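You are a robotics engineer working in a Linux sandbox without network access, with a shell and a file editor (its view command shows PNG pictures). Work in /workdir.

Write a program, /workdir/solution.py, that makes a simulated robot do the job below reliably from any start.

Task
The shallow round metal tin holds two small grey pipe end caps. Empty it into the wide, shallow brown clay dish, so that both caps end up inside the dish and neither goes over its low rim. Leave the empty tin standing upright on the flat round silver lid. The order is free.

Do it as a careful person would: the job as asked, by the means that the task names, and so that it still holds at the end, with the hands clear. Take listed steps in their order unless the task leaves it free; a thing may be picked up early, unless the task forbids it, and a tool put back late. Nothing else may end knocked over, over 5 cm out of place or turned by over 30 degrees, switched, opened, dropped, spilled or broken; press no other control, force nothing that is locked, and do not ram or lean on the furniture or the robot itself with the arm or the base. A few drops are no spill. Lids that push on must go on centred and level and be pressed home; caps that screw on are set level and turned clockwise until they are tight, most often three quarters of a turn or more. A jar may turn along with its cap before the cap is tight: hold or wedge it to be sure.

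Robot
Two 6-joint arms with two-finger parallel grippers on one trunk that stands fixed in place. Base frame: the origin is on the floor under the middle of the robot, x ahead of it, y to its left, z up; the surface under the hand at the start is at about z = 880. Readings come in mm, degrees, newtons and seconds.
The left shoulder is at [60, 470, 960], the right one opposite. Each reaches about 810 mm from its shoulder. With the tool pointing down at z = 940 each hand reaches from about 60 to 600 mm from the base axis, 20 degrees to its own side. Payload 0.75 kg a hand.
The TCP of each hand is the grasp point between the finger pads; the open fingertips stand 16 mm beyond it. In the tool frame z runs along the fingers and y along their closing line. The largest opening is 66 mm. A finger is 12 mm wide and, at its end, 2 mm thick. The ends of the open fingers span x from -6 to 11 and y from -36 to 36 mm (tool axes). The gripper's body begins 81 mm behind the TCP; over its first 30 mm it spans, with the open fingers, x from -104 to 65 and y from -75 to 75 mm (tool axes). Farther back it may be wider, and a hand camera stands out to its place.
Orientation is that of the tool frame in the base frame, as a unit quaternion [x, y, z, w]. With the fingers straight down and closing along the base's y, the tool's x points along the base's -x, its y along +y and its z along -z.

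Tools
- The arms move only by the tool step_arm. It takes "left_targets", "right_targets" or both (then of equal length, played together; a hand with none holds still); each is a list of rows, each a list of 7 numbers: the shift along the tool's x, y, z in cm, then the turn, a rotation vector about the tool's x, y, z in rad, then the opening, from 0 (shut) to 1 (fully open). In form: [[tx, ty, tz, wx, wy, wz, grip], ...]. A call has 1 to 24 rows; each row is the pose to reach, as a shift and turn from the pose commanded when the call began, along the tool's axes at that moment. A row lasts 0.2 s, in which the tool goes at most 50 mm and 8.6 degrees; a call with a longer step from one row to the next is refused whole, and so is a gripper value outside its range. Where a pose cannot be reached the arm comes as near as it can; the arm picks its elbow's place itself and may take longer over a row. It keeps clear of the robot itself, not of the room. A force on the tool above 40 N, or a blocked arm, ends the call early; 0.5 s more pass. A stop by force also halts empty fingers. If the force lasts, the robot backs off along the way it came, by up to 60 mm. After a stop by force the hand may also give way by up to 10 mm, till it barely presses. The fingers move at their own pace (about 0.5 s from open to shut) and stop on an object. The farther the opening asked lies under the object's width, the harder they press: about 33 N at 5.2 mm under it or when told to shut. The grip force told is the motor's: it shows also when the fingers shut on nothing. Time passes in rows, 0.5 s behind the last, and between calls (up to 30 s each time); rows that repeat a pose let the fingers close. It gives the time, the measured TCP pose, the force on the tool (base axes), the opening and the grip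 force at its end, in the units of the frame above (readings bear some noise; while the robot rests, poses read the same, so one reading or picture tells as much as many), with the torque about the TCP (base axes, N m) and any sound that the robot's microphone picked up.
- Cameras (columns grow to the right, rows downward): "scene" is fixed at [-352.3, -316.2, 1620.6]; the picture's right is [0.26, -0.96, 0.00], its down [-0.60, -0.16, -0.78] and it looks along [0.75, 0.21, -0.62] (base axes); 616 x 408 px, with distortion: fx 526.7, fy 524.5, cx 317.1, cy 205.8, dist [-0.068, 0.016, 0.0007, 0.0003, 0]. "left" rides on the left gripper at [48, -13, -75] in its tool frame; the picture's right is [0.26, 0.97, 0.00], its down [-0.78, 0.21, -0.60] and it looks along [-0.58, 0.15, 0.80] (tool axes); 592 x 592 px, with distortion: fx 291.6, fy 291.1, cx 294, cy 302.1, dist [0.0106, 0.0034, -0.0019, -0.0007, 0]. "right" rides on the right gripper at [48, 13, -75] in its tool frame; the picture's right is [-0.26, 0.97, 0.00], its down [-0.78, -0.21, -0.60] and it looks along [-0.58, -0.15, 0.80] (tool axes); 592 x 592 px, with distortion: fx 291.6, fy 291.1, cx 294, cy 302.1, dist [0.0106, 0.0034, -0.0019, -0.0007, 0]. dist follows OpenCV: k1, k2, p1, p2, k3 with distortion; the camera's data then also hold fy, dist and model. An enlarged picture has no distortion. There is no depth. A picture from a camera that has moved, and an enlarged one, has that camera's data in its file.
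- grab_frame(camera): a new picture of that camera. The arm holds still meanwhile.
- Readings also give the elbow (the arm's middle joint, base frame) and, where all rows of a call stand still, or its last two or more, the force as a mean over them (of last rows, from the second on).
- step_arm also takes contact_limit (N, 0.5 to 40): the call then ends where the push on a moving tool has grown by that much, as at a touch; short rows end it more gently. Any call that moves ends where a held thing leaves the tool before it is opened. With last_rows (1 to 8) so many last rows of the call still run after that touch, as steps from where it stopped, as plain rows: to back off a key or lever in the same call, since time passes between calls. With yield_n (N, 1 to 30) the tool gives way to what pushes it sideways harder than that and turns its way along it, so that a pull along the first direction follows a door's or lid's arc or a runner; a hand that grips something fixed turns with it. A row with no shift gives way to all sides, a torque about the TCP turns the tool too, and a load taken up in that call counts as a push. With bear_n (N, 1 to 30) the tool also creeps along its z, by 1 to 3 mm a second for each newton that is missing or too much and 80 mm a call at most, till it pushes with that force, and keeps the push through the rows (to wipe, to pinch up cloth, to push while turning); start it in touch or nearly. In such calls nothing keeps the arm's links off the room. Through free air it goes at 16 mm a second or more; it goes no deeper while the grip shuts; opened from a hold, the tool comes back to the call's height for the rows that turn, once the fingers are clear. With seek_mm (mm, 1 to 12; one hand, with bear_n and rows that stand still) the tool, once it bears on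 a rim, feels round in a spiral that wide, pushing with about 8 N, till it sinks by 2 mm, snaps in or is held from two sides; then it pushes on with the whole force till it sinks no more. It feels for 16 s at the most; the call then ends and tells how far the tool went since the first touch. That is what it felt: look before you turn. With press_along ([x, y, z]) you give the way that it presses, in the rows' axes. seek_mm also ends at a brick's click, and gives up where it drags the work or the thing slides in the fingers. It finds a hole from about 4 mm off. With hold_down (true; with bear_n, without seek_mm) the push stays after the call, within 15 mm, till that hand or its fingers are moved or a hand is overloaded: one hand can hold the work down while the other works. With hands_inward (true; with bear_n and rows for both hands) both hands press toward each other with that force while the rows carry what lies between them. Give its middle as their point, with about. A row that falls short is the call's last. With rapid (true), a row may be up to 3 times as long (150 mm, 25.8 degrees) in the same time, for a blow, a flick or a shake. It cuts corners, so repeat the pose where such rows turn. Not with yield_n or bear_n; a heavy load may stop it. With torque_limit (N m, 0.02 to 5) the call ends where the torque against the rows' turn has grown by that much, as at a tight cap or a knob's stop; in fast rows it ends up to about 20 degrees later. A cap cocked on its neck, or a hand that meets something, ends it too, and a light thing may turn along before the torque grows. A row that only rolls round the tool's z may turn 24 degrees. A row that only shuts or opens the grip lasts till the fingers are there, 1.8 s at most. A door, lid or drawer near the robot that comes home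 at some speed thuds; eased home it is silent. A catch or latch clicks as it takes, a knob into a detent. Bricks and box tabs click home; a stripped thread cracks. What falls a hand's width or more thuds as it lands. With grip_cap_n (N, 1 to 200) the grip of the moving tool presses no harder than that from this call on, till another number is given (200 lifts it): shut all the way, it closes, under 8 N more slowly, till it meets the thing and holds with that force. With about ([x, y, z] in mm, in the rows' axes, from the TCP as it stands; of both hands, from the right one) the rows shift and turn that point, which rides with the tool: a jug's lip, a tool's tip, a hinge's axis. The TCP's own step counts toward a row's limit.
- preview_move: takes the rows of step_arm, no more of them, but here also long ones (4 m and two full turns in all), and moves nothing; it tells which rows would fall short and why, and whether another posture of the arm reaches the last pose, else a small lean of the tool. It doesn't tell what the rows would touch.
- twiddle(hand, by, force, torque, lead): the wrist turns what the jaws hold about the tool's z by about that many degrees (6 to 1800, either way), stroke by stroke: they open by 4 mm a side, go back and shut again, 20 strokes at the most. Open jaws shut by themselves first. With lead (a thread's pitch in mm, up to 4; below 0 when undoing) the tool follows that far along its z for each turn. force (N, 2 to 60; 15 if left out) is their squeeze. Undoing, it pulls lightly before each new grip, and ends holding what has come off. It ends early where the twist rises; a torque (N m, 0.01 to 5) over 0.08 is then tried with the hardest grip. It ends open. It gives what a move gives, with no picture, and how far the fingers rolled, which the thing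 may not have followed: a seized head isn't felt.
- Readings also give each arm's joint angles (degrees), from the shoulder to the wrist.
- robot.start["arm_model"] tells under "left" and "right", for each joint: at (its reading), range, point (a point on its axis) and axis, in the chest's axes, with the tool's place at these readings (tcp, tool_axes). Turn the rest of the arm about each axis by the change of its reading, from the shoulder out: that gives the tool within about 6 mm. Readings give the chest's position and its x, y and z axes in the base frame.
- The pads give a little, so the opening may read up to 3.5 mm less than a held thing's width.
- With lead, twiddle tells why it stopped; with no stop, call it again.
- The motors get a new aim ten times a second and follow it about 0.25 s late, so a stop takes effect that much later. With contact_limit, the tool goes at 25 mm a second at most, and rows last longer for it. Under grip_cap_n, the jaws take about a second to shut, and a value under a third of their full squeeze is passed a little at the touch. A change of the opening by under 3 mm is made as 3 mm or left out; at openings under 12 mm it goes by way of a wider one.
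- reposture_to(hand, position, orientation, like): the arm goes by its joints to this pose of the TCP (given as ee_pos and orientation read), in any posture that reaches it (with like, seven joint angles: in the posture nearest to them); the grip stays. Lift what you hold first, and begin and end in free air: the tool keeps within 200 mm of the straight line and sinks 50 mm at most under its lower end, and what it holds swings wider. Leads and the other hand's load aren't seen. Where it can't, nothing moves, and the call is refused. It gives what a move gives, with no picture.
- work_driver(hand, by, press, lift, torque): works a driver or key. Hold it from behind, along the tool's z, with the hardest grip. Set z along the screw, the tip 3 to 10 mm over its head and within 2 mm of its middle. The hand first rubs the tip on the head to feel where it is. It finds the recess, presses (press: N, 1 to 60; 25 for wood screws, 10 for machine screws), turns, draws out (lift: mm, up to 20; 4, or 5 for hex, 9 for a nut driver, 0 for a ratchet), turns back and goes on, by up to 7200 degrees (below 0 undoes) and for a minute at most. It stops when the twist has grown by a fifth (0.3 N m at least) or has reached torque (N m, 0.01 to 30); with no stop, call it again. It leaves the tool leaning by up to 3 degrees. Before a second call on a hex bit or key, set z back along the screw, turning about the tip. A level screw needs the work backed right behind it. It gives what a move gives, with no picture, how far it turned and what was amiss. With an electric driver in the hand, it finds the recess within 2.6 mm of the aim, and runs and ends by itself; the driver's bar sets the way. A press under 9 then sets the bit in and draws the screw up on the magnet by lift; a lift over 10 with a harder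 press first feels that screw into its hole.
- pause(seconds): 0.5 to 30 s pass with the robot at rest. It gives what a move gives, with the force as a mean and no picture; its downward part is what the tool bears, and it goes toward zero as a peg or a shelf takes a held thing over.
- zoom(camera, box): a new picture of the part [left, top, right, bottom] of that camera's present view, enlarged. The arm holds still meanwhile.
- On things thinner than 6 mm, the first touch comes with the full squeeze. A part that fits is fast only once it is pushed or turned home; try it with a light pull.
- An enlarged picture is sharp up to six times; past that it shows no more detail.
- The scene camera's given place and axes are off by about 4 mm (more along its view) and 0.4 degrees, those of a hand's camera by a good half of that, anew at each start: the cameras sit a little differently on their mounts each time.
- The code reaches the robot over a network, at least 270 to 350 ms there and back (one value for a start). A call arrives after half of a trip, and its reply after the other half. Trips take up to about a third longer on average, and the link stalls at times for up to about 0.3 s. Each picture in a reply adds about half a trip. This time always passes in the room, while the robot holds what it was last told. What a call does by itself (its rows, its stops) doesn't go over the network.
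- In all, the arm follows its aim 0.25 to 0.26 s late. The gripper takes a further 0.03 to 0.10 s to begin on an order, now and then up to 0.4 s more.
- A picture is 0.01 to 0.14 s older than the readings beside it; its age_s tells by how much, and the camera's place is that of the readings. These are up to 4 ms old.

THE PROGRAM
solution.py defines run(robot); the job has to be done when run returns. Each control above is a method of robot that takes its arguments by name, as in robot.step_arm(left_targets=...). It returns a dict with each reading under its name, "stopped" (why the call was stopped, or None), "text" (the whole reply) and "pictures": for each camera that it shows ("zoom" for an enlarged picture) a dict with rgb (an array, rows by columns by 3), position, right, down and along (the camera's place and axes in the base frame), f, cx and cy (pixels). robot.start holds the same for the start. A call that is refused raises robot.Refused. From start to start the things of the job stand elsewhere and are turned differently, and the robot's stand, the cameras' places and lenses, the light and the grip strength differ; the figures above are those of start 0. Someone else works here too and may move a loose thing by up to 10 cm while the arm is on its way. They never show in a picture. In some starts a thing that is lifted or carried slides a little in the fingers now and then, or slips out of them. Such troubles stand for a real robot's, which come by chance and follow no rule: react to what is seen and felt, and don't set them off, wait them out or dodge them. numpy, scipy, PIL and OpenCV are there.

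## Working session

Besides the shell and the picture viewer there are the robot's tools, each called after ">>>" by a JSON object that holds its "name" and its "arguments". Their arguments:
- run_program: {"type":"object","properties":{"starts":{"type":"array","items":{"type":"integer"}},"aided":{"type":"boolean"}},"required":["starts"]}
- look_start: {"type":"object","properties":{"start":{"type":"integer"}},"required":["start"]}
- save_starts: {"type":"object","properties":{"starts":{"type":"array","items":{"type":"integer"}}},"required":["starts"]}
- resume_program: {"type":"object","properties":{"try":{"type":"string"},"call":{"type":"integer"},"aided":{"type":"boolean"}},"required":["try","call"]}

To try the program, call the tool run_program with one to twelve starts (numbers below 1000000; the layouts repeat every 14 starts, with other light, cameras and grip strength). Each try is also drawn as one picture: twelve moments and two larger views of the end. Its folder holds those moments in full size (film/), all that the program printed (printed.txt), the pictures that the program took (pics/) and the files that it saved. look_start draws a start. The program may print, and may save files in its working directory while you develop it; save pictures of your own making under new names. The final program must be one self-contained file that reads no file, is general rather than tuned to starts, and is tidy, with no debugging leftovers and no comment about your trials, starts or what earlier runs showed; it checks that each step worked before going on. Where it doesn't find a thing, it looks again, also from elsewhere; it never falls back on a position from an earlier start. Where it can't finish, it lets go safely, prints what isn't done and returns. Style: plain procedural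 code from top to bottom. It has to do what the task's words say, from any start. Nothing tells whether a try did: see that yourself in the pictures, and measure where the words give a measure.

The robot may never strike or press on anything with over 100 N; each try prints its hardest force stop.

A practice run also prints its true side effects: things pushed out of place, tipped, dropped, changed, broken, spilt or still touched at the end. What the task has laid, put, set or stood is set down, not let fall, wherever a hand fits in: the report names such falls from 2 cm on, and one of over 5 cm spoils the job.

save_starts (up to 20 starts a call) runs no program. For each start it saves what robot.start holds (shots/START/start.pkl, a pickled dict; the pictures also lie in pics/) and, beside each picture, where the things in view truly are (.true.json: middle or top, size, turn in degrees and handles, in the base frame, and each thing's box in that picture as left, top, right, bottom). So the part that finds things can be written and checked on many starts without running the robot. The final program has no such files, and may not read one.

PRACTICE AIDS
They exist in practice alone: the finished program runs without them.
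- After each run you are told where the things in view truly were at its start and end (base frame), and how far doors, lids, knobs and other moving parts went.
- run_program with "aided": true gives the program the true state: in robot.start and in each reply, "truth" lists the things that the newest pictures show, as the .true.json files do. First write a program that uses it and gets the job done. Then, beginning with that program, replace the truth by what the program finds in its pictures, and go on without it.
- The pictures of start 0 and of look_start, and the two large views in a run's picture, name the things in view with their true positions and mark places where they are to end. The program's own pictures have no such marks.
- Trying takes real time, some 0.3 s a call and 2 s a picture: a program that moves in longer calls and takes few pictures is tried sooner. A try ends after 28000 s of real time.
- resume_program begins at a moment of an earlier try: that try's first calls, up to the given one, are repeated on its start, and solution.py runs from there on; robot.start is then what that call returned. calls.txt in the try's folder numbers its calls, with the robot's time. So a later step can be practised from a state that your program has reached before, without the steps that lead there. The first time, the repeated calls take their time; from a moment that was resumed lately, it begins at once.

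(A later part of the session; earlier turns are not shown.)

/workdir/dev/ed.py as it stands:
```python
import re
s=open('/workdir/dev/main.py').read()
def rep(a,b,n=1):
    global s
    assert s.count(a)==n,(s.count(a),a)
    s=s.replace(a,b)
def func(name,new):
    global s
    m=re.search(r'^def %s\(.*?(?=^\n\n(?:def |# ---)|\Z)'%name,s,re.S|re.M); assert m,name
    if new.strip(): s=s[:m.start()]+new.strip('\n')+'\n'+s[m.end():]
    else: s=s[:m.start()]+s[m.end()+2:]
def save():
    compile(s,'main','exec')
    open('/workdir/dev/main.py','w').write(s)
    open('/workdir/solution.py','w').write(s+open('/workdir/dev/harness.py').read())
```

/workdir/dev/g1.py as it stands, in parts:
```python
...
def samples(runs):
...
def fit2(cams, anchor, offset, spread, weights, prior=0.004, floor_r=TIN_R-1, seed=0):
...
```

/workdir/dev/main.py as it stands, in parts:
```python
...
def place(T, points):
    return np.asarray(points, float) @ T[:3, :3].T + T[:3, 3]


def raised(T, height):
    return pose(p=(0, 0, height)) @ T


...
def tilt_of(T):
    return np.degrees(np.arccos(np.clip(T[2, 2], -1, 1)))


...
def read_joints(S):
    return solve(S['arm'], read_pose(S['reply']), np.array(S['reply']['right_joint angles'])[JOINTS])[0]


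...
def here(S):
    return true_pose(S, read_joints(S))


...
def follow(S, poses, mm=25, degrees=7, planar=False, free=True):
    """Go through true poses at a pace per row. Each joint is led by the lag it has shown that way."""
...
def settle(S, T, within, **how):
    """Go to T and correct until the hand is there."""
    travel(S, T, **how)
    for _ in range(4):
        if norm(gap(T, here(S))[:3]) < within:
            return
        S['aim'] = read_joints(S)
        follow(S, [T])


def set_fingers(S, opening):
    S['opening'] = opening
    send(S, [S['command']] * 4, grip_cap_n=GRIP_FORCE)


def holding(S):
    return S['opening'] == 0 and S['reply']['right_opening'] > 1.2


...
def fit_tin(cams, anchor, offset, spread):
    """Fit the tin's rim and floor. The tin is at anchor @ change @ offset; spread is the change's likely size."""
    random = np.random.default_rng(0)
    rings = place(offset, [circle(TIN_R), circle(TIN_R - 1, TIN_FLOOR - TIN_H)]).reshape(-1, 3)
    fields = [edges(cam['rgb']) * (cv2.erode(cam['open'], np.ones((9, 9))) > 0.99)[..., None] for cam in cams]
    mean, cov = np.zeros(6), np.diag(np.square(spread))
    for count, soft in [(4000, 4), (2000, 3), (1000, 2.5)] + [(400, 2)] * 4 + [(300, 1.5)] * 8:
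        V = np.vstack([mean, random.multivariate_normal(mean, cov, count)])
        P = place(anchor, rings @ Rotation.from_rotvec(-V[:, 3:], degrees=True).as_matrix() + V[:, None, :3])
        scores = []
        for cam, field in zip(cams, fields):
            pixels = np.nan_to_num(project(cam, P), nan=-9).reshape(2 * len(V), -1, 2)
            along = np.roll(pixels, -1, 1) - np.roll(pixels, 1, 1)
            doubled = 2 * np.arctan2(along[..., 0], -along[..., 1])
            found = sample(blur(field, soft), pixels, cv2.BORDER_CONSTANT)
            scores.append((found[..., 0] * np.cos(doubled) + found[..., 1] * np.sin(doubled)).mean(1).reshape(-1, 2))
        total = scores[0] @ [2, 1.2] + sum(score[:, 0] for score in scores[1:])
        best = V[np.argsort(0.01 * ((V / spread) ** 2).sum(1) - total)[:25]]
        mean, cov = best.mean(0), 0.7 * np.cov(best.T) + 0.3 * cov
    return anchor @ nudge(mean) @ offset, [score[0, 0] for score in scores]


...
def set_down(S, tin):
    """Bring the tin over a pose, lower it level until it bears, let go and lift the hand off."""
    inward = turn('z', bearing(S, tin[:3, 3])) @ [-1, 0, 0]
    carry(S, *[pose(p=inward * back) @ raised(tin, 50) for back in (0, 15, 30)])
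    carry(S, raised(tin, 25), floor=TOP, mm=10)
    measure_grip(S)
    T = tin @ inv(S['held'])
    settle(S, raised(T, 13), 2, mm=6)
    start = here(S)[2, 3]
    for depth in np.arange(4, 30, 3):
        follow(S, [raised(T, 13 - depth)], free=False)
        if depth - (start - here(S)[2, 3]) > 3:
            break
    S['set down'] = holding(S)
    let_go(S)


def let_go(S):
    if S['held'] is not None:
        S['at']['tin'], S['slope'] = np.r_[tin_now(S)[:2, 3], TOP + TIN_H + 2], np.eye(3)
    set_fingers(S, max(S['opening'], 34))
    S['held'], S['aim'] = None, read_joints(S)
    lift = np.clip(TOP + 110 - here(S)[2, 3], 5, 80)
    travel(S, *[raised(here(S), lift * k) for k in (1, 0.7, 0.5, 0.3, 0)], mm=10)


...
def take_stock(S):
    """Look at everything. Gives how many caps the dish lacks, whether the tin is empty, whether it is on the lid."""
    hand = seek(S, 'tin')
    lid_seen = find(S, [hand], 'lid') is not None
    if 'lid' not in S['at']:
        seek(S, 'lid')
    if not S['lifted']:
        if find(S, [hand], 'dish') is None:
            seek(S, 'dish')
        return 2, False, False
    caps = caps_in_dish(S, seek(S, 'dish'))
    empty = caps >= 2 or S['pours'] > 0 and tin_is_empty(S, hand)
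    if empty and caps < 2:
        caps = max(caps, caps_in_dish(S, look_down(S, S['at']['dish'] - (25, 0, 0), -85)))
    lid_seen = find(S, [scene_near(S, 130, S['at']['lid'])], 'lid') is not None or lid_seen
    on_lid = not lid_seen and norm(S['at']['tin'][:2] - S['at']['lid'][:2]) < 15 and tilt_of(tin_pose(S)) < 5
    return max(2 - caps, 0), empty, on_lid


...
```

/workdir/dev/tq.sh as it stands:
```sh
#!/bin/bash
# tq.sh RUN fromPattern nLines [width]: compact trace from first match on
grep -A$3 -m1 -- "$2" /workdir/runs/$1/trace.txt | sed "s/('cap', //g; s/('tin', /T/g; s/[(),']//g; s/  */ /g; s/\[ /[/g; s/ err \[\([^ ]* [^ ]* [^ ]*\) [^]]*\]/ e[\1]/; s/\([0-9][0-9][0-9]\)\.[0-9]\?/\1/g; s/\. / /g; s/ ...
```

>>> {"name": "run_program", "arguments": {"starts": [46,73,38,66,63], "aided": true}}

```text
start 46: the program ran to its end; ended at 115 s after 55 calls; force stops 0; side effects: none; picture: runs/029_start46/film.png
truly, at the start (base frame, mm): pipe end cap middle [460.0, -150.0, 893.0], turned -90.0 degrees; clay dish middle [460.0, -310.0, 898.0], turned -90.0 degrees; pipe end cap middle [460.0, -190.0, 893.0], turned -90.0 degrees; pad tin middle [460.0, -170.0, 895.0], turned -90.0 degrees; tin lid middle [447.0, -48.0, 882.0], turned -166.0 degrees; forty millimetre deck screw middle [318.0, -361.0, 883.0], turned -60.0 degrees; forty millimetre deck screw middle [366.0, -343.0, 883.0], turned -20.0 degrees; tap spout middle [632.0, 569.0, 976.0], turned to -40.0 degrees (shut -60.0, open 60.0); motor oil can middle [455.0, -515.0, 1047.0], turned -94.0 degrees; forty millimetre deck screw middle [312.0, -85.0, 883.0], turned -72.0 degrees; forty millimetre deck screw middle [355.0, -80.0, 883.0], turned -5.0 degrees; tap lever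 middle [726.0, 472.0, 998.0], turned to -0.0 degrees (shut 0.0, open 30.0); rusty nipple middle [559.0, -204.0, 894.0], turned -102.0 degrees; duct tape middle [336.0, -7.0, 905.0], turned -90.0 degrees; pole clamp middle [553.0, -55.0, 1059.0], turned -90.0 degrees; coffee maker stop button middle [671.0, -230.0, 1112.0], slid to -0.0 (shut 0.0, open 4.0)
truly, at the end (base frame, mm): pipe end cap middle [427.0, -341.0, 895.0], turned -24.0 degrees; clay dish middle [460.0, -310.0, 898.0], turned -90.0 degrees; pipe end cap middle [413.0, -316.0, 895.0], turned -39.0 degrees; pad tin middle [445.0, -48.0, 899.0], turned -33.0 degrees; forty millimetre deck screw middle [312.0, -85.0, 883.0], turned -72.0 degrees; forty millimetre deck screw middle [355.0, -80.0, 883.0], turned -5.0 degrees; forty millimetre deck screw middle [366.0, -343.0, 883.0], turned -20.0 degrees; forty millimetre deck screw middle [318.0, -361.0, 883.0], turned -60.0 degrees; duct tape middle [336.0, -7.0, 905.0], turned -90.0 degrees; tap spout middle [632.0, 569.0, 976.0], turned to -40.0 degrees (shut -60.0, open 60.0); pole clamp middle [553.0, -55.0, 1059.0], turned -90.0 degrees; rusty nipple middle [559.0, -204.0, 894.0], turned -102.0 degrees; tap lever middle [726.0, 472.0, 998.0], turned to -0.0 degrees (shut 0.0, open 30.0); motor oil can middle [455.0, -515.0, 1047.0], turned -94.0 degrees; corroded flat bar middle [621.0, -190.0, 912.0], turned -102.0 degrees; old pipe middle [614.0, -188.0, 892.0], turned -89.0 degrees
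truly, parts that move: tap spout turns from -60 (shut) to 60 (open) degrees: -40 at the start, -40 to -40 on the way, -40 at the end; tap lever turns from 0 (shut) to 30 (open) degrees: -0 at the start, -0 to -0 on the way, -0 at the end; coffee maker stop button slides from 0 (shut) to 4 (open) mm: -0 at the start, -0 to -0 on the way, -0 at the end; brew button slides from 0 (shut) to 4 (open) mm: -0 at the start, -0 to -0 on the way, -0 at the end

start 73: the program ran to its end; ended at 115 s after 52 calls; force stops 0; side effects: none; picture: runs/029_start73/film.png
truly, at the start (base frame, mm): pipe end cap middle [480.0, -142.0, 893.0], turned -98.0 degrees; clay dish middle [510.0, -310.0, 898.0], turned -90.0 degrees; pipe end cap middle [474.0, -182.0, 893.0], turned -98.0 degrees; pad tin middle [477.0, -162.0, 895.0], turned -98.0 degrees; tin lid middle [475.0, -66.0, 882.0], turned -90.0 degrees; forty millimetre deck screw middle [368.0, -361.0, 883.0], turned -60.0 degrees; forty millimetre deck screw middle [416.0, -343.0, 883.0], turned -20.0 degrees; forty millimetre deck screw middle [362.0, -85.0, 883.0], turned -72.0 degrees; motor oil can middle [505.0, -515.0, 1047.0], turned -94.0 degrees; forty millimetre deck screw middle [405.0, -80.0, 883.0], turned -5.0 degrees; tap spout middle [682.0, 569.0, 976.0], turned to -40.0 degrees (shut -60.0, open 60.0); duct tape middle [386.0, -7.0, 905.0], turned -90.0 degrees; rusty nipple middle [609.0, -204.0, 894.0], turned -102.0 degrees; tap lever middle [776.0, 472.0, 998.0], turned to -0.0 degrees (shut 0.0, open 30.0); pole clamp middle [603.0, -55.0, 1059.0], turned -90.0 degrees; coffee maker stop button middle [721.0, -230.0, 1112.0], slid to -0.0 (shut 0.0, open 4.0)
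truly, at the end (base frame, mm): pipe end cap middle [473.0, -334.0, 895.0], turned -159.0 degrees; clay dish middle [510.0, -310.0, 898.0], turned -90.0 degrees; pipe end cap middle [465.0, -308.0, 893.0], turned 154.0 degrees; pad tin middle [476.0, -67.0, 899.0], turned -74.0 degrees; forty millimetre deck screw middle [362.0, -85.0, 883.0], turned -72.0 degrees; forty millimetre deck screw middle [368.0, -361.0, 883.0], turned -60.0 degrees; forty millimetre deck screw middle [405.0, -80.0, 883.0], turned -5.0 degrees; forty millimetre deck screw middle [416.0, -343.0, 883.0], turned -20.0 degrees; duct tape middle [386.0, -7.0, 905.0], turned -90.0 degrees; tap spout middle [682.0, 569.0, 976.0], turned to -40.0 degrees (shut -60.0, open 60.0); pole clamp middle [603.0, -55.0, 1059.0], turned -90.0 degrees; rusty nipple middle [609.0, -204.0, 894.0], turned -102.0 degrees; motor oil can middle [505.0, -515.0, 1047.0], turned -94.0 degrees; tap lever middle [776.0, 472.0, 998.0], turned to -0.0 degrees (shut 0.0, open 30.0); corroded flat bar middle [671.0, -190.0, 912.0], turned -102.0 degrees; old pipe middle [664.0, -188.0, 892.0], turned -89.0 degrees
truly, parts that move: tap spout turns from -60 (shut) to 60 (open) degrees: -40 at the start, -40 to -40 on the way, -40 at the end; tap lever turns from 0 (shut) to 30 (open) degrees: -0 at the start, -0 to -0 on the way, -0 at the end; coffee maker stop button slides from 0 (shut) to 4 (open) mm: -0 at the start, -0 to -0 on the way, -0 at the end; brew button slides from 0 (shut) to 4 (open) mm: -0 at the start, -0 to -0 on the way, -0 at the end

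start 38: the program ran to its end; ended at 125 s after 65 calls; force stops 0; side effects: none; picture: runs/029_start38/film.png
truly, at the start (base frame, mm): pipe end cap middle [460.0, -150.0, 893.0], turned -90.0 degrees; clay dish middle [460.0, -310.0, 898.0], turned -90.0 degrees; pipe end cap middle [460.0, -190.0, 893.0], turned -90.0 degrees; pad tin middle [460.0, -170.0, 895.0], turned -90.0 degrees; tin lid middle [452.0, -45.0, 882.0], turned -179.0 degrees; forty millimetre deck screw middle [318.0, -361.0, 883.0], turned -60.0 degrees; forty millimetre deck screw middle [366.0, -343.0, 883.0], turned -20.0 degrees; tap spout middle [632.0, 569.0, 976.0], turned to -40.0 degrees (shut -60.0, open 60.0); motor oil can middle [455.0, -515.0, 1047.0], turned -94.0 degrees; forty millimetre deck screw middle [312.0, -85.0, 883.0], turned -72.0 degrees; forty millimetre deck screw middle [355.0, -80.0, 883.0], turned -5.0 degrees; rusty nipple middle [559.0, -204.0, 894.0], turned -102.0 degrees; tap lever middle [726.0, 472.0, 998.0], turned to -0.0 degrees (shut 0.0, open 30.0); duct tape middle [336.0, -7.0, 905.0], turned -90.0 degrees; pole clamp middle [553.0, -55.0, 1059.0], turned -90.0 degrees; coffee maker stop button middle [671.0, -230.0, 1112.0], slid to -0.0 (shut 0.0, open 4.0)
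truly, at the end (base frame, mm): pipe end cap middle [415.0, -333.0, 893.0], turned 37.0 degrees; clay dish middle [460.0, -310.0, 898.0], turned -90.0 degrees; pipe end cap middle [420.0, -305.0, 893.0], turned 69.0 degrees; pad tin middle [451.0, -37.0, 899.0], turned -31.0 degrees; tin lid middle [452.0, -43.0, 882.0], turned -178.0 degrees; forty millimetre deck screw middle [312.0, -85.0, 883.0], turned -72.0 degrees; forty millimetre deck screw middle [355.0, -80.0, 883.0], turned -5.0 degrees; forty millimetre deck screw middle [366.0, -343.0, 883.0], turned -20.0 degrees; forty millimetre deck screw middle [318.0, -361.0, 883.0], turned -60.0 degrees; duct tape middle [336.0, -7.0, 905.0], turned -90.0 degrees; tap spout middle [632.0, 569.0, 976.0], turned to -40.0 degrees (shut -60.0, open 60.0); pole clamp middle [553.0, -55.0, 1059.0], turned -90.0 degrees; rusty nipple middle [559.0, -204.0, 894.0], turned -102.0 degrees; tap lever middle [726.0, 472.0, 998.0], turned to -0.0 degrees (shut 0.0, open 30.0); motor oil can middle [455.0, -515.0, 1047.0], turned -94.0 degrees; corroded flat bar middle [621.0, -190.0, 912.0], turned -102.0 degrees
truly, parts that move: tap spout turns from -60 (shut) to 60 (open) degrees: -40 at the start, -40 to -40 on the way, -40 at the end; tap lever turns from 0 (shut) to 30 (open) degrees: -0 at the start, -0 to -0 on the way, -0 at the end; coffee maker stop button slides from 0 (shut) to 4 (open) mm: -0 at the start, -0 to -0 on the way, -0 at the end; brew button slides from 0 (shut) to 4 (open) mm: -0 at the start, -0 to -0 on the way, -0 at the end

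start 66: the program ran to its end; ended at 124 s after 60 calls; force stops 0; side effects: none; picture: runs/029_start66/film.png
truly, at the start (base frame, mm): pipe end cap middle [460.0, -150.0, 893.0], turned -90.0 degrees; clay dish middle [460.0, -310.0, 898.0], turned -90.0 degrees; pipe end cap middle [460.0, -190.0, 893.0], turned -90.0 degrees; pad tin middle [460.0, -170.0, 895.0], turned -90.0 degrees; tin lid middle [452.0, -45.0, 882.0], turned -179.0 degrees; forty millimetre deck screw middle [366.0, -343.0, 883.0], turned -20.0 degrees; forty millimetre deck screw middle [318.0, -361.0, 883.0], turned -60.0 degrees; forty millimetre deck screw middle [312.0, -85.0, 883.0], turned -72.0 degrees; tap spout middle [632.0, 569.0, 976.0], turned to -40.0 degrees (shut -60.0, open 60.0); forty millimetre deck screw middle [355.0, -80.0, 883.0], turned -5.0 degrees; motor oil can middle [455.0, -515.0, 1047.0], turned -94.0 degrees; rusty nipple middle [559.0, -204.0, 894.0], turned -102.0 degrees; pole clamp middle [553.0, -55.0, 1059.0], turned -90.0 degrees; duct tape middle [336.0, -7.0, 905.0], turned -90.0 degrees; tap lever middle [726.0, 472.0, 998.0], turned to -0.0 degrees (shut 0.0, open 30.0); coffee maker stop button middle [671.0, -230.0, 1112.0], slid to -0.0 (shut 0.0, open 4.0)
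truly, at the end (base frame, mm): pipe end cap middle [420.0, -334.0, 895.0], turned 133.0 degrees; clay dish middle [460.0, -310.0, 898.0], turned -90.0 degrees; pipe end cap middle [479.0, -333.0, 895.0], turned 159.0 degrees; pad tin middle [453.0, -42.0, 899.0], turned -43.0 degrees; forty millimetre deck screw middle [312.0, -85.0, 883.0], turned -72.0 degrees; forty millimetre deck screw middle [355.0, -80.0, 883.0], turned -5.0 degrees; forty millimetre deck screw middle [366.0, -343.0, 883.0], turned -20.0 degrees; forty millimetre deck screw middle [318.0, -361.0, 883.0], turned -60.0 degrees; duct tape middle [336.0, -7.0, 905.0], turned -90.0 degrees; tap spout middle [632.0, 569.0, 976.0], turned to -40.0 degrees (shut -60.0, open 60.0); pole clamp middle [553.0, -55.0, 1059.0], turned -90.0 degrees; rusty nipple middle [559.0, -204.0, 894.0], turned -102.0 degrees; tap lever middle [726.0, 472.0, 998.0], turned to -0.0 degrees (shut 0.0, open 30.0); motor oil can middle [455.0, -515.0, 1047.0], turned -94.0 degrees; corroded flat bar middle [621.0, -190.0, 912.0], turned -102.0 degrees; old pipe middle [614.0, -188.0, 892.0], turned -89.0 degrees
truly, parts that move: tap spout turns from -60 (shut) to 60 (open) degrees: -40 at the start, -40 to -40 on the way, -40 at the end; tap lever turns from 0 (shut) to 30 (open) degrees: -0 at the start, -0 to -0 on the way, -0 at the end; coffee maker stop button slides from 0 (shut) to 4 (open) mm: -0 at the start, -0 to -0 on the way, -0 at the end; brew button slides from 0 (shut) to 4 (open) mm: -0 at the start, -0 to -0 on the way, -0 at the end

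start 63: the program ran to its end; ended at 124 s after 62 calls; force stops 0; side effects: none; picture: runs/029_start63/film.png
truly, at the start (base frame, mm): pipe end cap middle [460.0, -150.0, 893.0], turned -90.0 degrees; clay dish middle [460.0, -310.0, 898.0], turned -90.0 degrees; pipe end cap middle [460.0, -190.0, 893.0], turned -90.0 degrees; pad tin middle [460.0, -170.0, 895.0], turned -90.0 degrees; tin lid middle [448.0, -40.0, 882.0], turned -91.0 degrees; motor oil can middle [455.0, -515.0, 1047.0], turned -94.0 degrees; forty millimetre deck screw middle [318.0, -361.0, 883.0], turned -60.0 degrees; forty millimetre deck screw middle [366.0, -343.0, 883.0], turned -20.0 degrees; tap spout middle [632.0, 569.0, 976.0], turned to -40.0 degrees (shut -60.0, open 60.0); tap lever middle [726.0, 472.0, 998.0], turned to -0.0 degrees (shut 0.0, open 30.0); sprinkler base middle [640.0, -393.0, 931.0], turned -90.0 degrees; coffee maker stop button middle [671.0, -230.0, 1112.0], slid to -0.0 (shut 0.0, open 4.0); black hose middle [638.0, -345.0, 913.0]; rusty nipple middle [559.0, -204.0, 894.0], turned -102.0 degrees; brew button middle [673.0, -190.0, 1112.0], slid to -0.0 (shut 0.0, open 4.0); forty millimetre deck screw middle [312.0, -85.0, 883.0], turned -72.0 degrees
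truly, at the end (base frame, mm): pipe end cap middle [422.0, -321.0, 893.0], turned 82.0 degrees; clay dish middle [460.0, -310.0, 898.0], turned -90.0 degrees; pipe end cap middle [445.0, -292.0, 895.0], turned 140.0 degrees; pad tin middle [444.0, -29.0, 899.0], turned -38.0 degrees; tin lid middle [448.0, -40.0, 882.0], turned -91.0 degrees; forty millimetre deck screw middle [312.0, -85.0, 883.0], turned -72.0 degrees; forty millimetre deck screw middle [355.0, -80.0, 883.0], turned -5.0 degrees; forty millimetre deck screw middle [366.0, -343.0, 883.0], turned -20.0 degrees; forty millimetre deck screw middle [318.0, -361.0, 883.0], turned -60.0 degrees; duct tape middle [336.0, -7.0, 905.0], turned -90.0 degrees; tap spout middle [632.0, 569.0, 976.0], turned to -40.0 degrees (shut -60.0, open 60.0); pole clamp middle [553.0, -55.0, 1059.0], turned -90.0 degrees; rusty nipple middle [559.0, -204.0, 894.0], turned -102.0 degrees; motor oil can middle [455.0, -515.0, 1047.0], turned -94.0 degrees; tap lever middle [726.0, 472.0, 998.0], turned to -0.0 degrees (shut 0.0, open 30.0); corroded flat bar middle [621.0, -190.0, 912.0], turned -102.0 degrees
truly, parts that move: tap spout turns from -60 (shut) to 60 (open) degrees: -40 at the start, -40 to -40 on the way, -40 at the end; tap lever turns from 0 (shut) to 30 (open) degrees: -0 at the start, -0 to -0 on the way, -0 at the end; coffee maker stop button slides from 0 (shut) to 4 (open) mm: -0 at the start, -0 to -0 on the way, -0 at the end; brew button slides from 0 (shut) to 4 (open) mm: -0 at the start, -0 to -0 on the way, -0 at the end
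```

```bash
cd /workdir; for r in 63 38 46; do echo "--- $r"; dev/tq.sh 029_start$r "== stand_on_lid" 32 135 | grep -v "^==" | head -28; done
```

```text
--- 63
 stance 12 lean 14
 move c38 t81 [383 -124 972] e[0.3 1.6 -0.9] op 2.7 Fz 1.3
 look #15 True [[422 -321 893] 180 [445 -292 895] 90 T[380 -75.0 965] 9]
 rim [0.22 0.41] mid [380 -79.2 963] tilt 7.5 [T[380 -75.0 965] 9]
 held [4 0.6 -0.8 1.5 -8.5 0.1]
 find lid 2 [446 -45.5 884 ] 2.07 next 0.15 moved 1 [lid [448 -40.0 882] 0]
 stance 13 lean 7
 move c41 t87 [450 -90.9 957] e[-0.2 0.6 -2] op 2.6 Fz -7.5
 move c42 t88 [450 -90.9 933 ] e[0.4 0.6 -1.3] op 2.6 Fz 5.6
 look #18 True [[422 -321 893] 180 [445 -292 895] 90 T[446 -41.0 924] 3]
 rim [0.22 0.61] mid [446 -46.9 923 ] tilt 3.1 [T[446 -41.0 923] 3]
 held [3 -0.7 -0.8 1.2 -11.7 0.1]
 move c45 t94 [450 -89.3 924] e[-0.5 0.7 2] op 2.6 Fz -5.9
 move c46 t95 [450 -89.8 921] e[0.2 0.2 -1.1] op 2.6 Fz -5.1
 move c47 t96 [451 -90 915] e[0.4 0.1 -2.7] op 2.6 Fz 4.9
 move c48 t97 [450 -90.4 911] e[-0.1 -0.4 -3.7] op 2.6 Fz 2.5
 move c49 t98 [450 -90.4 909] e[0.2 -0.4 -2.4] op 2.6 Fz 5.2
 move c50 t100 [450 -90.5 907] e[0.1 -0.5 -1.8] op 2.6 Fz 10.7
 move c51 t101 [451 -90.4 906] e[0.8 -0.4 0] op 2.6 Fz 10.8
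 move c52 t102 [451 -90 905] e[1.1 0 2.1] op 2.6 Fz 12.1
 move c54 t107 [453 -91.4 980] e[-0.2 0.3 -2.4] op 33.7 Fz -9.0
 stance -3 lean 37
 move c55 t110 [404 -59.9 1031] e[0.2 1.3 -4] op 65.6 Fz 4.3
 look #21 True [[422 -321 893] 180 [445 -292 895] 90 T[444 -29.0 899] 0]
 rim [0.78 0.39] mid [444 -34.5 897 ] tilt 1.5 [T[444 -29.0 899] 0]
 rim [0.78 0.39] mid [444 -34.6 897] tilt 1.6 [T[444 -29.0 899] 0]
 rim [0.77 0.39] mid [443 -34.7 898] tilt 1.4 [T[444 -29.0 899] 0]
 find_fallen_tin True
--- 38
 stance 17 lean 13
 move c37 t78 [388 -136 975] e[3.6 -2.9 -3.4] op 3.8 Fz 2.1
 look #15 True [[415 -333 893] 180 [420 -305 893] 180 T[390 -89.0 968] 0]
 rim [0.2 0.27] mid [379 -96.4 954] tilt 14.7 [T[390 -89.0 968] 0]
 held [2.5 1 -10.7 -8.2 0.6 0 ]
 find lid 2 [445 -49.2 884 ] 1.66 next 0.16 moved 1 [lid [452 -45.0 882] 0]
 stance 17 lean 18
 move c40 t84 [455 -93.8 958] e[0.2 0.5 -1.9] op 3.6 Fz -3.1
 move c41 t86 [455 -94.3 934] e[0.6 0 -1.3] op 3.6 Fz 6.0
 look #18 True [[415 -333 893] 180 [420 -305 893] 180 T[455 -45.0 935] 15]
 rim [0.17 0.3] mid [448 -47.4 932] tilt 13.7 [T[455 -45.0 935] 14]
 held [5.5 -1.3 1.8 5.1 -4.8 0.2]
 move c44 t90 [453 -93.4 925] e[2.7 0.4 2.9] op 3.6 Fz -4.9
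 move c45 t92 [452 -92.7 924] e[1.7 1.1 2.5] op 3.6 Fz 5.0
 move c46 t93 [450 -94.9 919] e[-1 -1.1 -2.7] op 3.6 Fz 2.0
 move c47 t94 [451 -91.7 922] e[0.2 2.1 0.8] op 3.6 Fz -3.2
 move c48 t95 [451 -93.8 922] e[-0 0 0.4] op 3.6 Fz -3.4
 move c49 t97 [450 -94.5 916] e[-0.6 -0.7 -1.3] op 3.6 Fz 3.9
 move c50 t98 [450 -95.4 914] e[-0.3 -1.6 -0.7] op 3.6 Fz 5.6
 move c51 t99 [451 -95.8 911] e[-0.2 -2 -0.4] op 3.6 Fz 6.7
 move c52 t100 [451 -95.3 908] e[0.2 -1.5 -0.5] op 3.6 Fz 5.9
 move c53 t101 [451 -95 906] e[0.4 -1.2 0.1] op 3.5 Fz 10.1
 move c54 t103 [452 -94.8 905] e[1.1 -1 2.3] op 3.6 Fz 14.2
 move c55 t104 [452 -94.6 905] e[1.5 -0.8 5.4] op 3.6 Fz 16.2
 move c57 t108 [456 -98 983] e[0.7 -0.6 -2.8] op 33.6 Fz -10.2
 stance -3 lean 37
 move c58 t111 [403 -67.9 1029] e[-0.8 -1.9 -5.4] op 65.6 Fz 4.5
 look #21 True [[415 -333 893] 180 [420 -305 893] 180 T[451 -37.0 899] 0]
--- 46
 stance 16 lean 16
 move c33 t74 [399 -132 980] e[3.5 -0.1 3.5] op 3.4 Fz 1.7
 look #15 True [[427 -341 895] 90 [413 -316 895] 90 T[386 -90.0 973] 4]
 rim [0.17 0.67] mid [393 -88.5 971] tilt 4.1 [T[386 -90.0 973] 4]
 held [4.6 -4.9 6.8 5.9 -2.5 0.1]
 find lid 2 [453 -47.1 884 ] 1.09 next 0.17 moved 6 [lid [447 -48.0 882] 0]
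 stance 16 lean 14
 move c36 t80 [458 -87.6 953] e[0.2 1 -0.8] op 3.1 Fz -5.3
 move c37 t81 [459 -88.6 927 ] e[1.1 -0 -2] op 3.1 Fz 4.2
 look #18 True [[427 -341 895] 90 [413 -316 895] 90 T[445 -47.0 921] 3]
 rim [0.16 0.67] mid [453 -45.8 920] tilt 3.4 [T[445 -47.0 921] 3]
 held [4.5 -2.5 3.3 3 -6.5 0.2]
 move c40 t86 [458 -89.6 919] e[-0.3 0.8 0.7] op 3.1 Fz -3.0
 move c41 t87 [459 -90.7 916] e[0.4 -0.3 1.4] op 3.1 Fz 0.7
 move c42 t88 [459 -90.6 915] e[0.3 -0.2 2.9] op 3.1 Fz 5.3
 move c43 t89 [459 -90 911] e[0.7 0.3 2.4] op 3.1 Fz 4.9
 move c44 t90 [459 -90.3 908] e[0.7 0 2.2] op 3.1 Fz 3.2
 move c45 t92 [459 -90 907 ] e[1 0.3 3.9] op 3.1 Fz 8.5
 move c47 t96 [459 -90.2 981] e[-0.4 0.1 -4.9] op 34.1 Fz -8.0
 stance -4 lean 37
 move c48 t99 [410 -61.2 1036] e[-0.7 2 1.5] op 66.0 Fz 1.9
 look #21 True [[427 -341 895] 90 [413 -316 895] 90 T[445 -48.0 899] 0]
 rim [0.78 0.82] mid [452 -46.4 898 ] tilt 1.0 [T[445 -48.0 899] 0]
 rim [0.77 0.83] mid [452 -46.4 898] tilt 1.2 [T[445 -48.0 899] 0]
 rim [0.77 0.83] mid [452 -46.4 898] tilt 1.3 [T[445 -48.0 899] 0]
 find_fallen_tin True
 find lid 1 [416 -153 884 ] 0.15 next 0.15 NONE [lid [447 -48.0 882] 0]
```

```bash
cd /workdir && cat > /tmp/e.py <<'EOF'
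exec(open('/workdir/dev/ed.py').read())
rep("""    S['set down'] = holding(S)
    let_go(S)
""", """    S['aim'] = read_joints(S)
    follow(S, [raised(here(S), 2)], free=False)     # a finger that presses on the tin drags it along as it opens
    S['set down'] = True
    let_go(S)
""")
rep("set_fingers(S, max(S['opening'], 34))", "set_fingers(S, max(S['opening'], 26))")
rep("S['at']['lid'][:2]) < 15 and", "S['at']['lid'][:2]) < 12 and")
save()
EOF
python3 /tmp/e.py && awk 'length>120' dev/main.py
cat > dev/g2.py <<'EOF'
__name__='x'
exec(open('/workdir/dev/g1.py').read())
S=samples(['028_start%d'%k for k in (46,73,74,70,71,66)]+['029_start%d'%k for k in (46,73,38,66,63)])
for w,pr,spr in (([[2,1.2],[1,0]],.01,[1, 1.5, 4.5, 5, 8, 2.5]),([[2,1.2],[1,0]],.01,[1, 1.5, 3, 4, 8, 2.5]),([[1.5,1.0],[1,0]],.01,[1.5, 1.5, 3, 4, 8, 2.5]),([[1.2,0.8],[1,0]],.01,[1, 1.5, 3.5, 5, 8, 2.5])):
    E=[]
    for run,i,h,sc,grip,c,t in S:
        T,s,m=fit2([h,sc],h['tool']@grip@pinch,inv(pinch),spr,w,pr)
        e=place(T,[0,0,-15])-c
        E.append([norm(e[:2]),abs(e[2]),abs(tilt_of(T)-t),s[0][0],s[1][0]])
    E=np.array(E); print(len(E),w,pr,spr,'mean',E[:,:3].mean(0),'min hand',E[:,3].min().round(2),[(S[k][0][2:3]+S[k][0][-3:],S[k][1],E[k].round(1).tolist()) for k in np.nonzero((E[:,:3]>[4,4.5,4.5]).any(1))[0]],flush=True)
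EOF
time python3 dev/g2.py
```

```text
58 [[2, 1.2], [1, 0]] 0.01 [1, 1.5, 4.5, 5, 8, 2.5] mean [1.58 1.68 1.63] min hand 0.16 [('8t66', 24, [1.8, 2.6, 5.0, 0.2, 0.6]), ('9t38', 15, [5.3, 14.0, 14.8, 0.2, 0.3]), ('9t63', 12, [0.8, 4.0, 9.2, 0.2, 0.4])]
58 [[2, 1.2], [1, 0]] 0.01 [1, 1.5, 3, 4, 8, 2.5] mean [1.49 1.39 1.48] min hand 0.16 [('8t66', 24, [1.7, 2.4, 4.8, 0.2, 0.6]), ('9t63', 12, [0.5, 3.5, 8.9, 0.2, 0.4])]
58 [[1.5, 1.0], [1, 0]] 0.01 [1.5, 1.5, 3, 4, 8, 2.5] mean [1.44 1.24 1.33] min hand 0.16 [('8t66', 24, [1.5, 2.1, 4.7, 0.2, 0.6]), ('8t66', 34, [1.7, 0.5, 4.7, 0.3, 0.1])]
58 [[1.2, 0.8], [1, 0]] 0.01 [1, 1.5, 3.5, 5, 8, 2.5] mean [1.5  1.45 1.52] min hand 0.15 [('9t46', 12, [2.7, 2.0, 5.0, 0.2, 0.2]), ('9t38', 15, [6.4, 12.8, 14.8, 0.2, 0.3]), ('9t63', 12, [1.7, 1.8, 6.9, 0.2, 0.5])]
real	3m14.856s
user	3m10.400s
sys	0m6.396s
```

```bash
cd /workdir && cat > /tmp/e.py <<'EOF'
exec(open('/workdir/dev/ed.py').read())
rep("total = scores[0] @ [2, 1.2] + sum(", "total = scores[0] @ [1.5, 1] + sum(")
rep("[1, 1.5, 4.5, 5, 8, 2.5]", "[1.5, 1.5, 3, 4, 8, 2.5]")
save()
EOF
python3 /tmp/e.py
```

```text
(no output)
```

>>> {"name": "run_program", "arguments": {"starts": [63,38,74,48], "aided": true}}

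```text
start 63: the program ran to its end; ended at 118 s after 61 calls; force stops 0; side effects: none; picture: runs/030_start63/film.png
truly, at the start (base frame, mm): pipe end cap middle [460.0, -150.0, 893.0], turned -90.0 degrees; clay dish middle [460.0, -310.0, 898.0], turned -90.0 degrees; pipe end cap middle [460.0, -190.0, 893.0], turned -90.0 degrees; pad tin middle [460.0, -170.0, 895.0], turned -90.0 degrees; tin lid middle [448.0, -40.0, 882.0], turned -91.0 degrees; motor oil can middle [455.0, -515.0, 1047.0], turned -94.0 degrees; forty millimetre deck screw middle [318.0, -361.0, 883.0], turned -60.0 degrees; forty millimetre deck screw middle [366.0, -343.0, 883.0], turned -20.0 degrees; tap spout middle [632.0, 569.0, 976.0], turned to -40.0 degrees (shut -60.0, open 60.0); tap lever middle [726.0, 472.0, 998.0], turned to -0.0 degrees (shut 0.0, open 30.0); sprinkler base middle [640.0, -393.0, 931.0], turned -90.0 degrees; coffee maker stop button middle [671.0, -230.0, 1112.0], slid to -0.0 (shut 0.0, open 4.0); black hose middle [638.0, -345.0, 913.0]; rusty nipple middle [559.0, -204.0, 894.0], turned -102.0 degrees; brew button middle [673.0, -190.0, 1112.0], slid to -0.0 (shut 0.0, open 4.0); forty millimetre deck screw middle [312.0, -85.0, 883.0], turned -72.0 degrees
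truly, at the end (base frame, mm): pipe end cap middle [464.0, -304.0, 895.0], turned -156.0 degrees; clay dish middle [460.0, -310.0, 898.0], turned -90.0 degrees; pipe end cap middle [414.0, -296.0, 893.0], turned -176.0 degrees; pad tin middle [445.0, -31.0, 899.0], turned -37.0 degrees; tin lid middle [448.0, -40.0, 882.0], turned -91.0 degrees; forty millimetre deck screw middle [312.0, -85.0, 883.0], turned -72.0 degrees; forty millimetre deck screw middle [355.0, -80.0, 883.0], turned -5.0 degrees; forty millimetre deck screw middle [366.0, -343.0, 883.0], turned -20.0 degrees; forty millimetre deck screw middle [318.0, -361.0, 883.0], turned -60.0 degrees; duct tape middle [336.0, -7.0, 905.0], turned -90.0 degrees; tap spout middle [632.0, 569.0, 976.0], turned to -40.0 degrees (shut -60.0, open 60.0); pole clamp middle [553.0, -55.0, 1059.0], turned -90.0 degrees; rusty nipple middle [559.0, -204.0, 894.0], turned -102.0 degrees; motor oil can middle [455.0, -515.0, 1047.0], turned -94.0 degrees; tap lever middle [726.0, 472.0, 998.0], turned to -0.0 degrees (shut 0.0, open 30.0); corroded flat bar middle [621.0, -190.0, 912.0], turned -102.0 degrees
truly, parts that move: tap spout turns from -60 (shut) to 60 (open) degrees: -40 at the start, -40 to -40 on the way, -40 at the end; tap lever turns from 0 (shut) to 30 (open) degrees: -0 at the start, -0 to -0 on the way, -0 at the end; coffee maker stop button slides from 0 (shut) to 4 (open) mm: -0 at the start, -0 to -0 on the way, -0 at the end; brew button slides from 0 (shut) to 4 (open) mm: -0 at the start, -0 to -0 on the way, -0 at the end

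start 38: the program ran to its end; ended at 148 s after 77 calls; force stops 0; side effects: none; picture: runs/030_start38/film.png
truly, at the start (base frame, mm): pipe end cap middle [460.0, -150.0, 893.0], turned -90.0 degrees; clay dish middle [460.0, -310.0, 898.0], turned -90.0 degrees; pipe end cap middle [460.0, -190.0, 893.0], turned -90.0 degrees; pad tin middle [460.0, -170.0, 895.0], turned -90.0 degrees; tin lid middle [452.0, -45.0, 882.0], turned -179.0 degrees; forty millimetre deck screw middle [318.0, -361.0, 883.0], turned -60.0 degrees; forty millimetre deck screw middle [366.0, -343.0, 883.0], turned -20.0 degrees; tap spout middle [632.0, 569.0, 976.0], turned to -40.0 degrees (shut -60.0, open 60.0); motor oil can middle [455.0, -515.0, 1047.0], turned -94.0 degrees; forty millimetre deck screw middle [312.0, -85.0, 883.0], turned -72.0 degrees; forty millimetre deck screw middle [355.0, -80.0, 883.0], turned -5.0 degrees; rusty nipple middle [559.0, -204.0, 894.0], turned -102.0 degrees; tap lever middle [726.0, 472.0, 998.0], turned to -0.0 degrees (shut 0.0, open 30.0); duct tape middle [336.0, -7.0, 905.0], turned -90.0 degrees; pole clamp middle [553.0, -55.0, 1059.0], turned -90.0 degrees; coffee maker stop button middle [671.0, -230.0, 1112.0], slid to -0.0 (shut 0.0, open 4.0)
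truly, at the end (base frame, mm): pipe end cap middle [410.0, -314.0, 895.0], turned -108.0 degrees; clay dish middle [460.0, -310.0, 898.0], turned -90.0 degrees; pipe end cap middle [438.0, -330.0, 893.0], turned -111.0 degrees; pad tin middle [454.0, -47.0, 899.0], turned 8.0 degrees; forty millimetre deck screw middle [312.0, -85.0, 883.0], turned -72.0 degrees; forty millimetre deck screw middle [355.0, -80.0, 883.0], turned -5.0 degrees; forty millimetre deck screw middle [366.0, -343.0, 883.0], turned -20.0 degrees; forty millimetre deck screw middle [318.0, -361.0, 883.0], turned -60.0 degrees; duct tape middle [336.0, -7.0, 905.0], turned -90.0 degrees; tap spout middle [632.0, 569.0, 976.0], turned to -40.0 degrees (shut -60.0, open 60.0); pole clamp middle [553.0, -55.0, 1059.0], turned -90.0 degrees; rusty nipple middle [559.0, -204.0, 894.0], turned -102.0 degrees; tap lever middle [726.0, 472.0, 998.0], turned to -0.0 degrees (shut 0.0, open 30.0); motor oil can middle [455.0, -515.0, 1047.0], turned -94.0 degrees; corroded flat bar middle [621.0, -190.0, 912.0], turned -102.0 degrees; old pipe middle [614.0, -188.0, 892.0], turned -89.0 degrees
truly, parts that move: tap spout turns from -60 (shut) to 60 (open) degrees: -40 at the start, -40 to -40 on the way, -40 at the end; tap lever turns from 0 (shut) to 30 (open) degrees: -0 at the start, -0 to -0 on the way, -0 at the end; coffee maker stop button slides from 0 (shut) to 4 (open) mm: -0 at the start, -0 to -0 on the way, -0 at the end; brew button slides from 0 (shut) to 4 (open) mm: -0 at the start, -0 to -0 on the way, -0 at the end
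Setback: the arm stopped in row 5 (right hand): the held thing left the tool; the commanded pose is now the measured one

start 74: the program ran to its end; ended at 109 s after 54 calls; force stops 0; side effects: none; picture: runs/030_start74/film.png
truly, at the start (base frame, mm): pipe end cap middle [460.0, -150.0, 893.0], turned -90.0 degrees; clay dish middle [460.0, -310.0, 898.0], turned -90.0 degrees; pipe end cap middle [460.0, -190.0, 893.0], turned -90.0 degrees; pad tin middle [460.0, -170.0, 895.0], turned -90.0 degrees; tin lid middle [447.0, -48.0, 882.0], turned -167.0 degrees; forty millimetre deck screw middle [318.0, -361.0, 883.0], turned -60.0 degrees; forty millimetre deck screw middle [366.0, -343.0, 883.0], turned -20.0 degrees; tap spout middle [632.0, 569.0, 976.0], turned to -40.0 degrees (shut -60.0, open 60.0); motor oil can middle [455.0, -515.0, 1047.0], turned -94.0 degrees; forty millimetre deck screw middle [312.0, -85.0, 883.0], turned -72.0 degrees; forty millimetre deck screw middle [355.0, -80.0, 883.0], turned -5.0 degrees; pole clamp middle [553.0, -55.0, 1059.0], turned -90.0 degrees; rusty nipple middle [559.0, -204.0, 894.0], turned -102.0 degrees; duct tape middle [336.0, -7.0, 905.0], turned -90.0 degrees; tap lever middle [726.0, 472.0, 998.0], turned to -0.0 degrees (shut 0.0, open 30.0); coffee maker stop button middle [671.0, -230.0, 1112.0], slid to -0.0 (shut 0.0, open 4.0)
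truly, at the end (base frame, mm): pipe end cap middle [428.0, -329.0, 893.0], turned -15.0 degrees; clay dish middle [460.0, -310.0, 898.0], turned -90.0 degrees; pipe end cap middle [433.0, -305.0, 893.0], turned 47.0 degrees; pad tin middle [445.0, -50.0, 899.0], turned -46.0 degrees; forty millimetre deck screw middle [312.0, -85.0, 883.0], turned -72.0 degrees; forty millimetre deck screw middle [355.0, -80.0, 883.0], turned -5.0 degrees; forty millimetre deck screw middle [366.0, -343.0, 883.0], turned -20.0 degrees; forty millimetre deck screw middle [318.0, -361.0, 883.0], turned -60.0 degrees; duct tape middle [336.0, -7.0, 905.0], turned -90.0 degrees; tap spout middle [632.0, 569.0, 976.0], turned to -40.0 degrees (shut -60.0, open 60.0); pole clamp middle [553.0, -55.0, 1059.0], turned -90.0 degrees; rusty nipple middle [559.0, -204.0, 894.0], turned -102.0 degrees; tap lever middle [726.0, 472.0, 998.0], turned to -0.0 degrees (shut 0.0, open 30.0); motor oil can middle [455.0, -515.0, 1047.0], turned -94.0 degrees; corroded flat bar middle [621.0, -190.0, 912.0], turned -102.0 degrees; old pipe middle [614.0, -188.0, 892.0], turned -89.0 degrees
truly, parts that move: tap spout turns from -60 (shut) to 60 (open) degrees: -40 at the start, -40 to -40 on the way, -40 at the end; tap lever turns from 0 (shut) to 30 (open) degrees: -0 at the start, -0 to -0 on the way, -0 at the end; coffee maker stop button slides from 0 (shut) to 4 (open) mm: -0 at the start, -0 to -0 on the way, -0 at the end; brew button slides from 0 (shut) to 4 (open) mm: -0 at the start, -0 to -0 on the way, -0 at the end

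start 48: the program ran to its end; ended at 121 s after 59 calls; force stops 0; side effects: none; picture: runs/030_start48/film.png
truly, at the start (base frame, mm): pipe end cap middle [339.0, -200.0, 893.0], turned -92.0 degrees; clay dish middle [410.0, -360.0, 898.0], turned -90.0 degrees; pipe end cap middle [337.0, -240.0, 893.0], turned -92.0 degrees; pad tin middle [338.0, -220.0, 895.0], turned -92.0 degrees; tin lid middle [375.0, -116.0, 882.0], turned -90.0 degrees; tap spout middle [582.0, 519.0, 976.0], turned to -40.0 degrees (shut -60.0, open 60.0); forty millimetre deck screw middle [268.0, -411.0, 883.0], turned -60.0 degrees; forty millimetre deck screw middle [316.0, -393.0, 883.0], turned -20.0 degrees; forty millimetre deck screw middle [262.0, -135.0, 883.0], turned -72.0 degrees; motor oil can middle [405.0, -565.0, 1047.0], turned -94.0 degrees; tap lever middle [676.0, 422.0, 998.0], turned to -0.0 degrees (shut 0.0, open 30.0); forty millimetre deck screw middle [305.0, -130.0, 883.0], turned -5.0 degrees; rusty nipple middle [509.0, -254.0, 894.0], turned -102.0 degrees; duct tape middle [286.0, -57.0, 905.0], turned -90.0 degrees; pole clamp middle [503.0, -105.0, 1059.0], turned -90.0 degrees; coffee maker stop button middle [621.0, -280.0, 1112.0], slid to -0.0 (shut 0.0, open 4.0)
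truly, at the end (base frame, mm): pipe end cap middle [367.0, -363.0, 893.0], turned 147.0 degrees; clay dish middle [410.0, -360.0, 898.0], turned -90.0 degrees; pipe end cap middle [369.0, -383.0, 895.0], turned 180.0 degrees; pad tin middle [374.0, -118.0, 899.0], turned -68.0 degrees; tap spout middle [582.0, 519.0, 976.0], turned to -40.0 degrees (shut -60.0, open 60.0); forty millimetre deck screw middle [262.0, -135.0, 883.0], turned -72.0 degrees; forty millimetre deck screw middle [305.0, -130.0, 883.0], turned -5.0 degrees; forty millimetre deck screw middle [316.0, -393.0, 883.0], turned -20.0 degrees; forty millimetre deck screw middle [268.0, -411.0, 883.0], turned -60.0 degrees; pole clamp middle [503.0, -105.0, 1059.0], turned -90.0 degrees; duct tape middle [286.0, -57.0, 905.0], turned -90.0 degrees; rusty nipple middle [509.0, -254.0, 894.0], turned -102.0 degrees; tap lever middle [676.0, 422.0, 998.0], turned to -0.0 degrees (shut 0.0, open 30.0); corroded flat bar middle [571.0, -240.0, 912.0], turned -102.0 degrees; old pipe middle [564.0, -238.0, 892.0], turned -89.0 degrees; motor oil can middle [405.0, -565.0, 1047.0], turned -94.0 degrees
truly, parts that move: tap spout turns from -60 (shut) to 60 (open) degrees: -40 at the start, -40 to -40 on the way, -40 at the end; tap lever turns from 0 (shut) to 30 (open) degrees: -0 at the start, -0 to -0 on the way, -0 at the end; coffee maker stop button slides from 0 (shut) to 4 (open) mm: -0 at the start, -0 to -0 on the way, -0 at the end
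```

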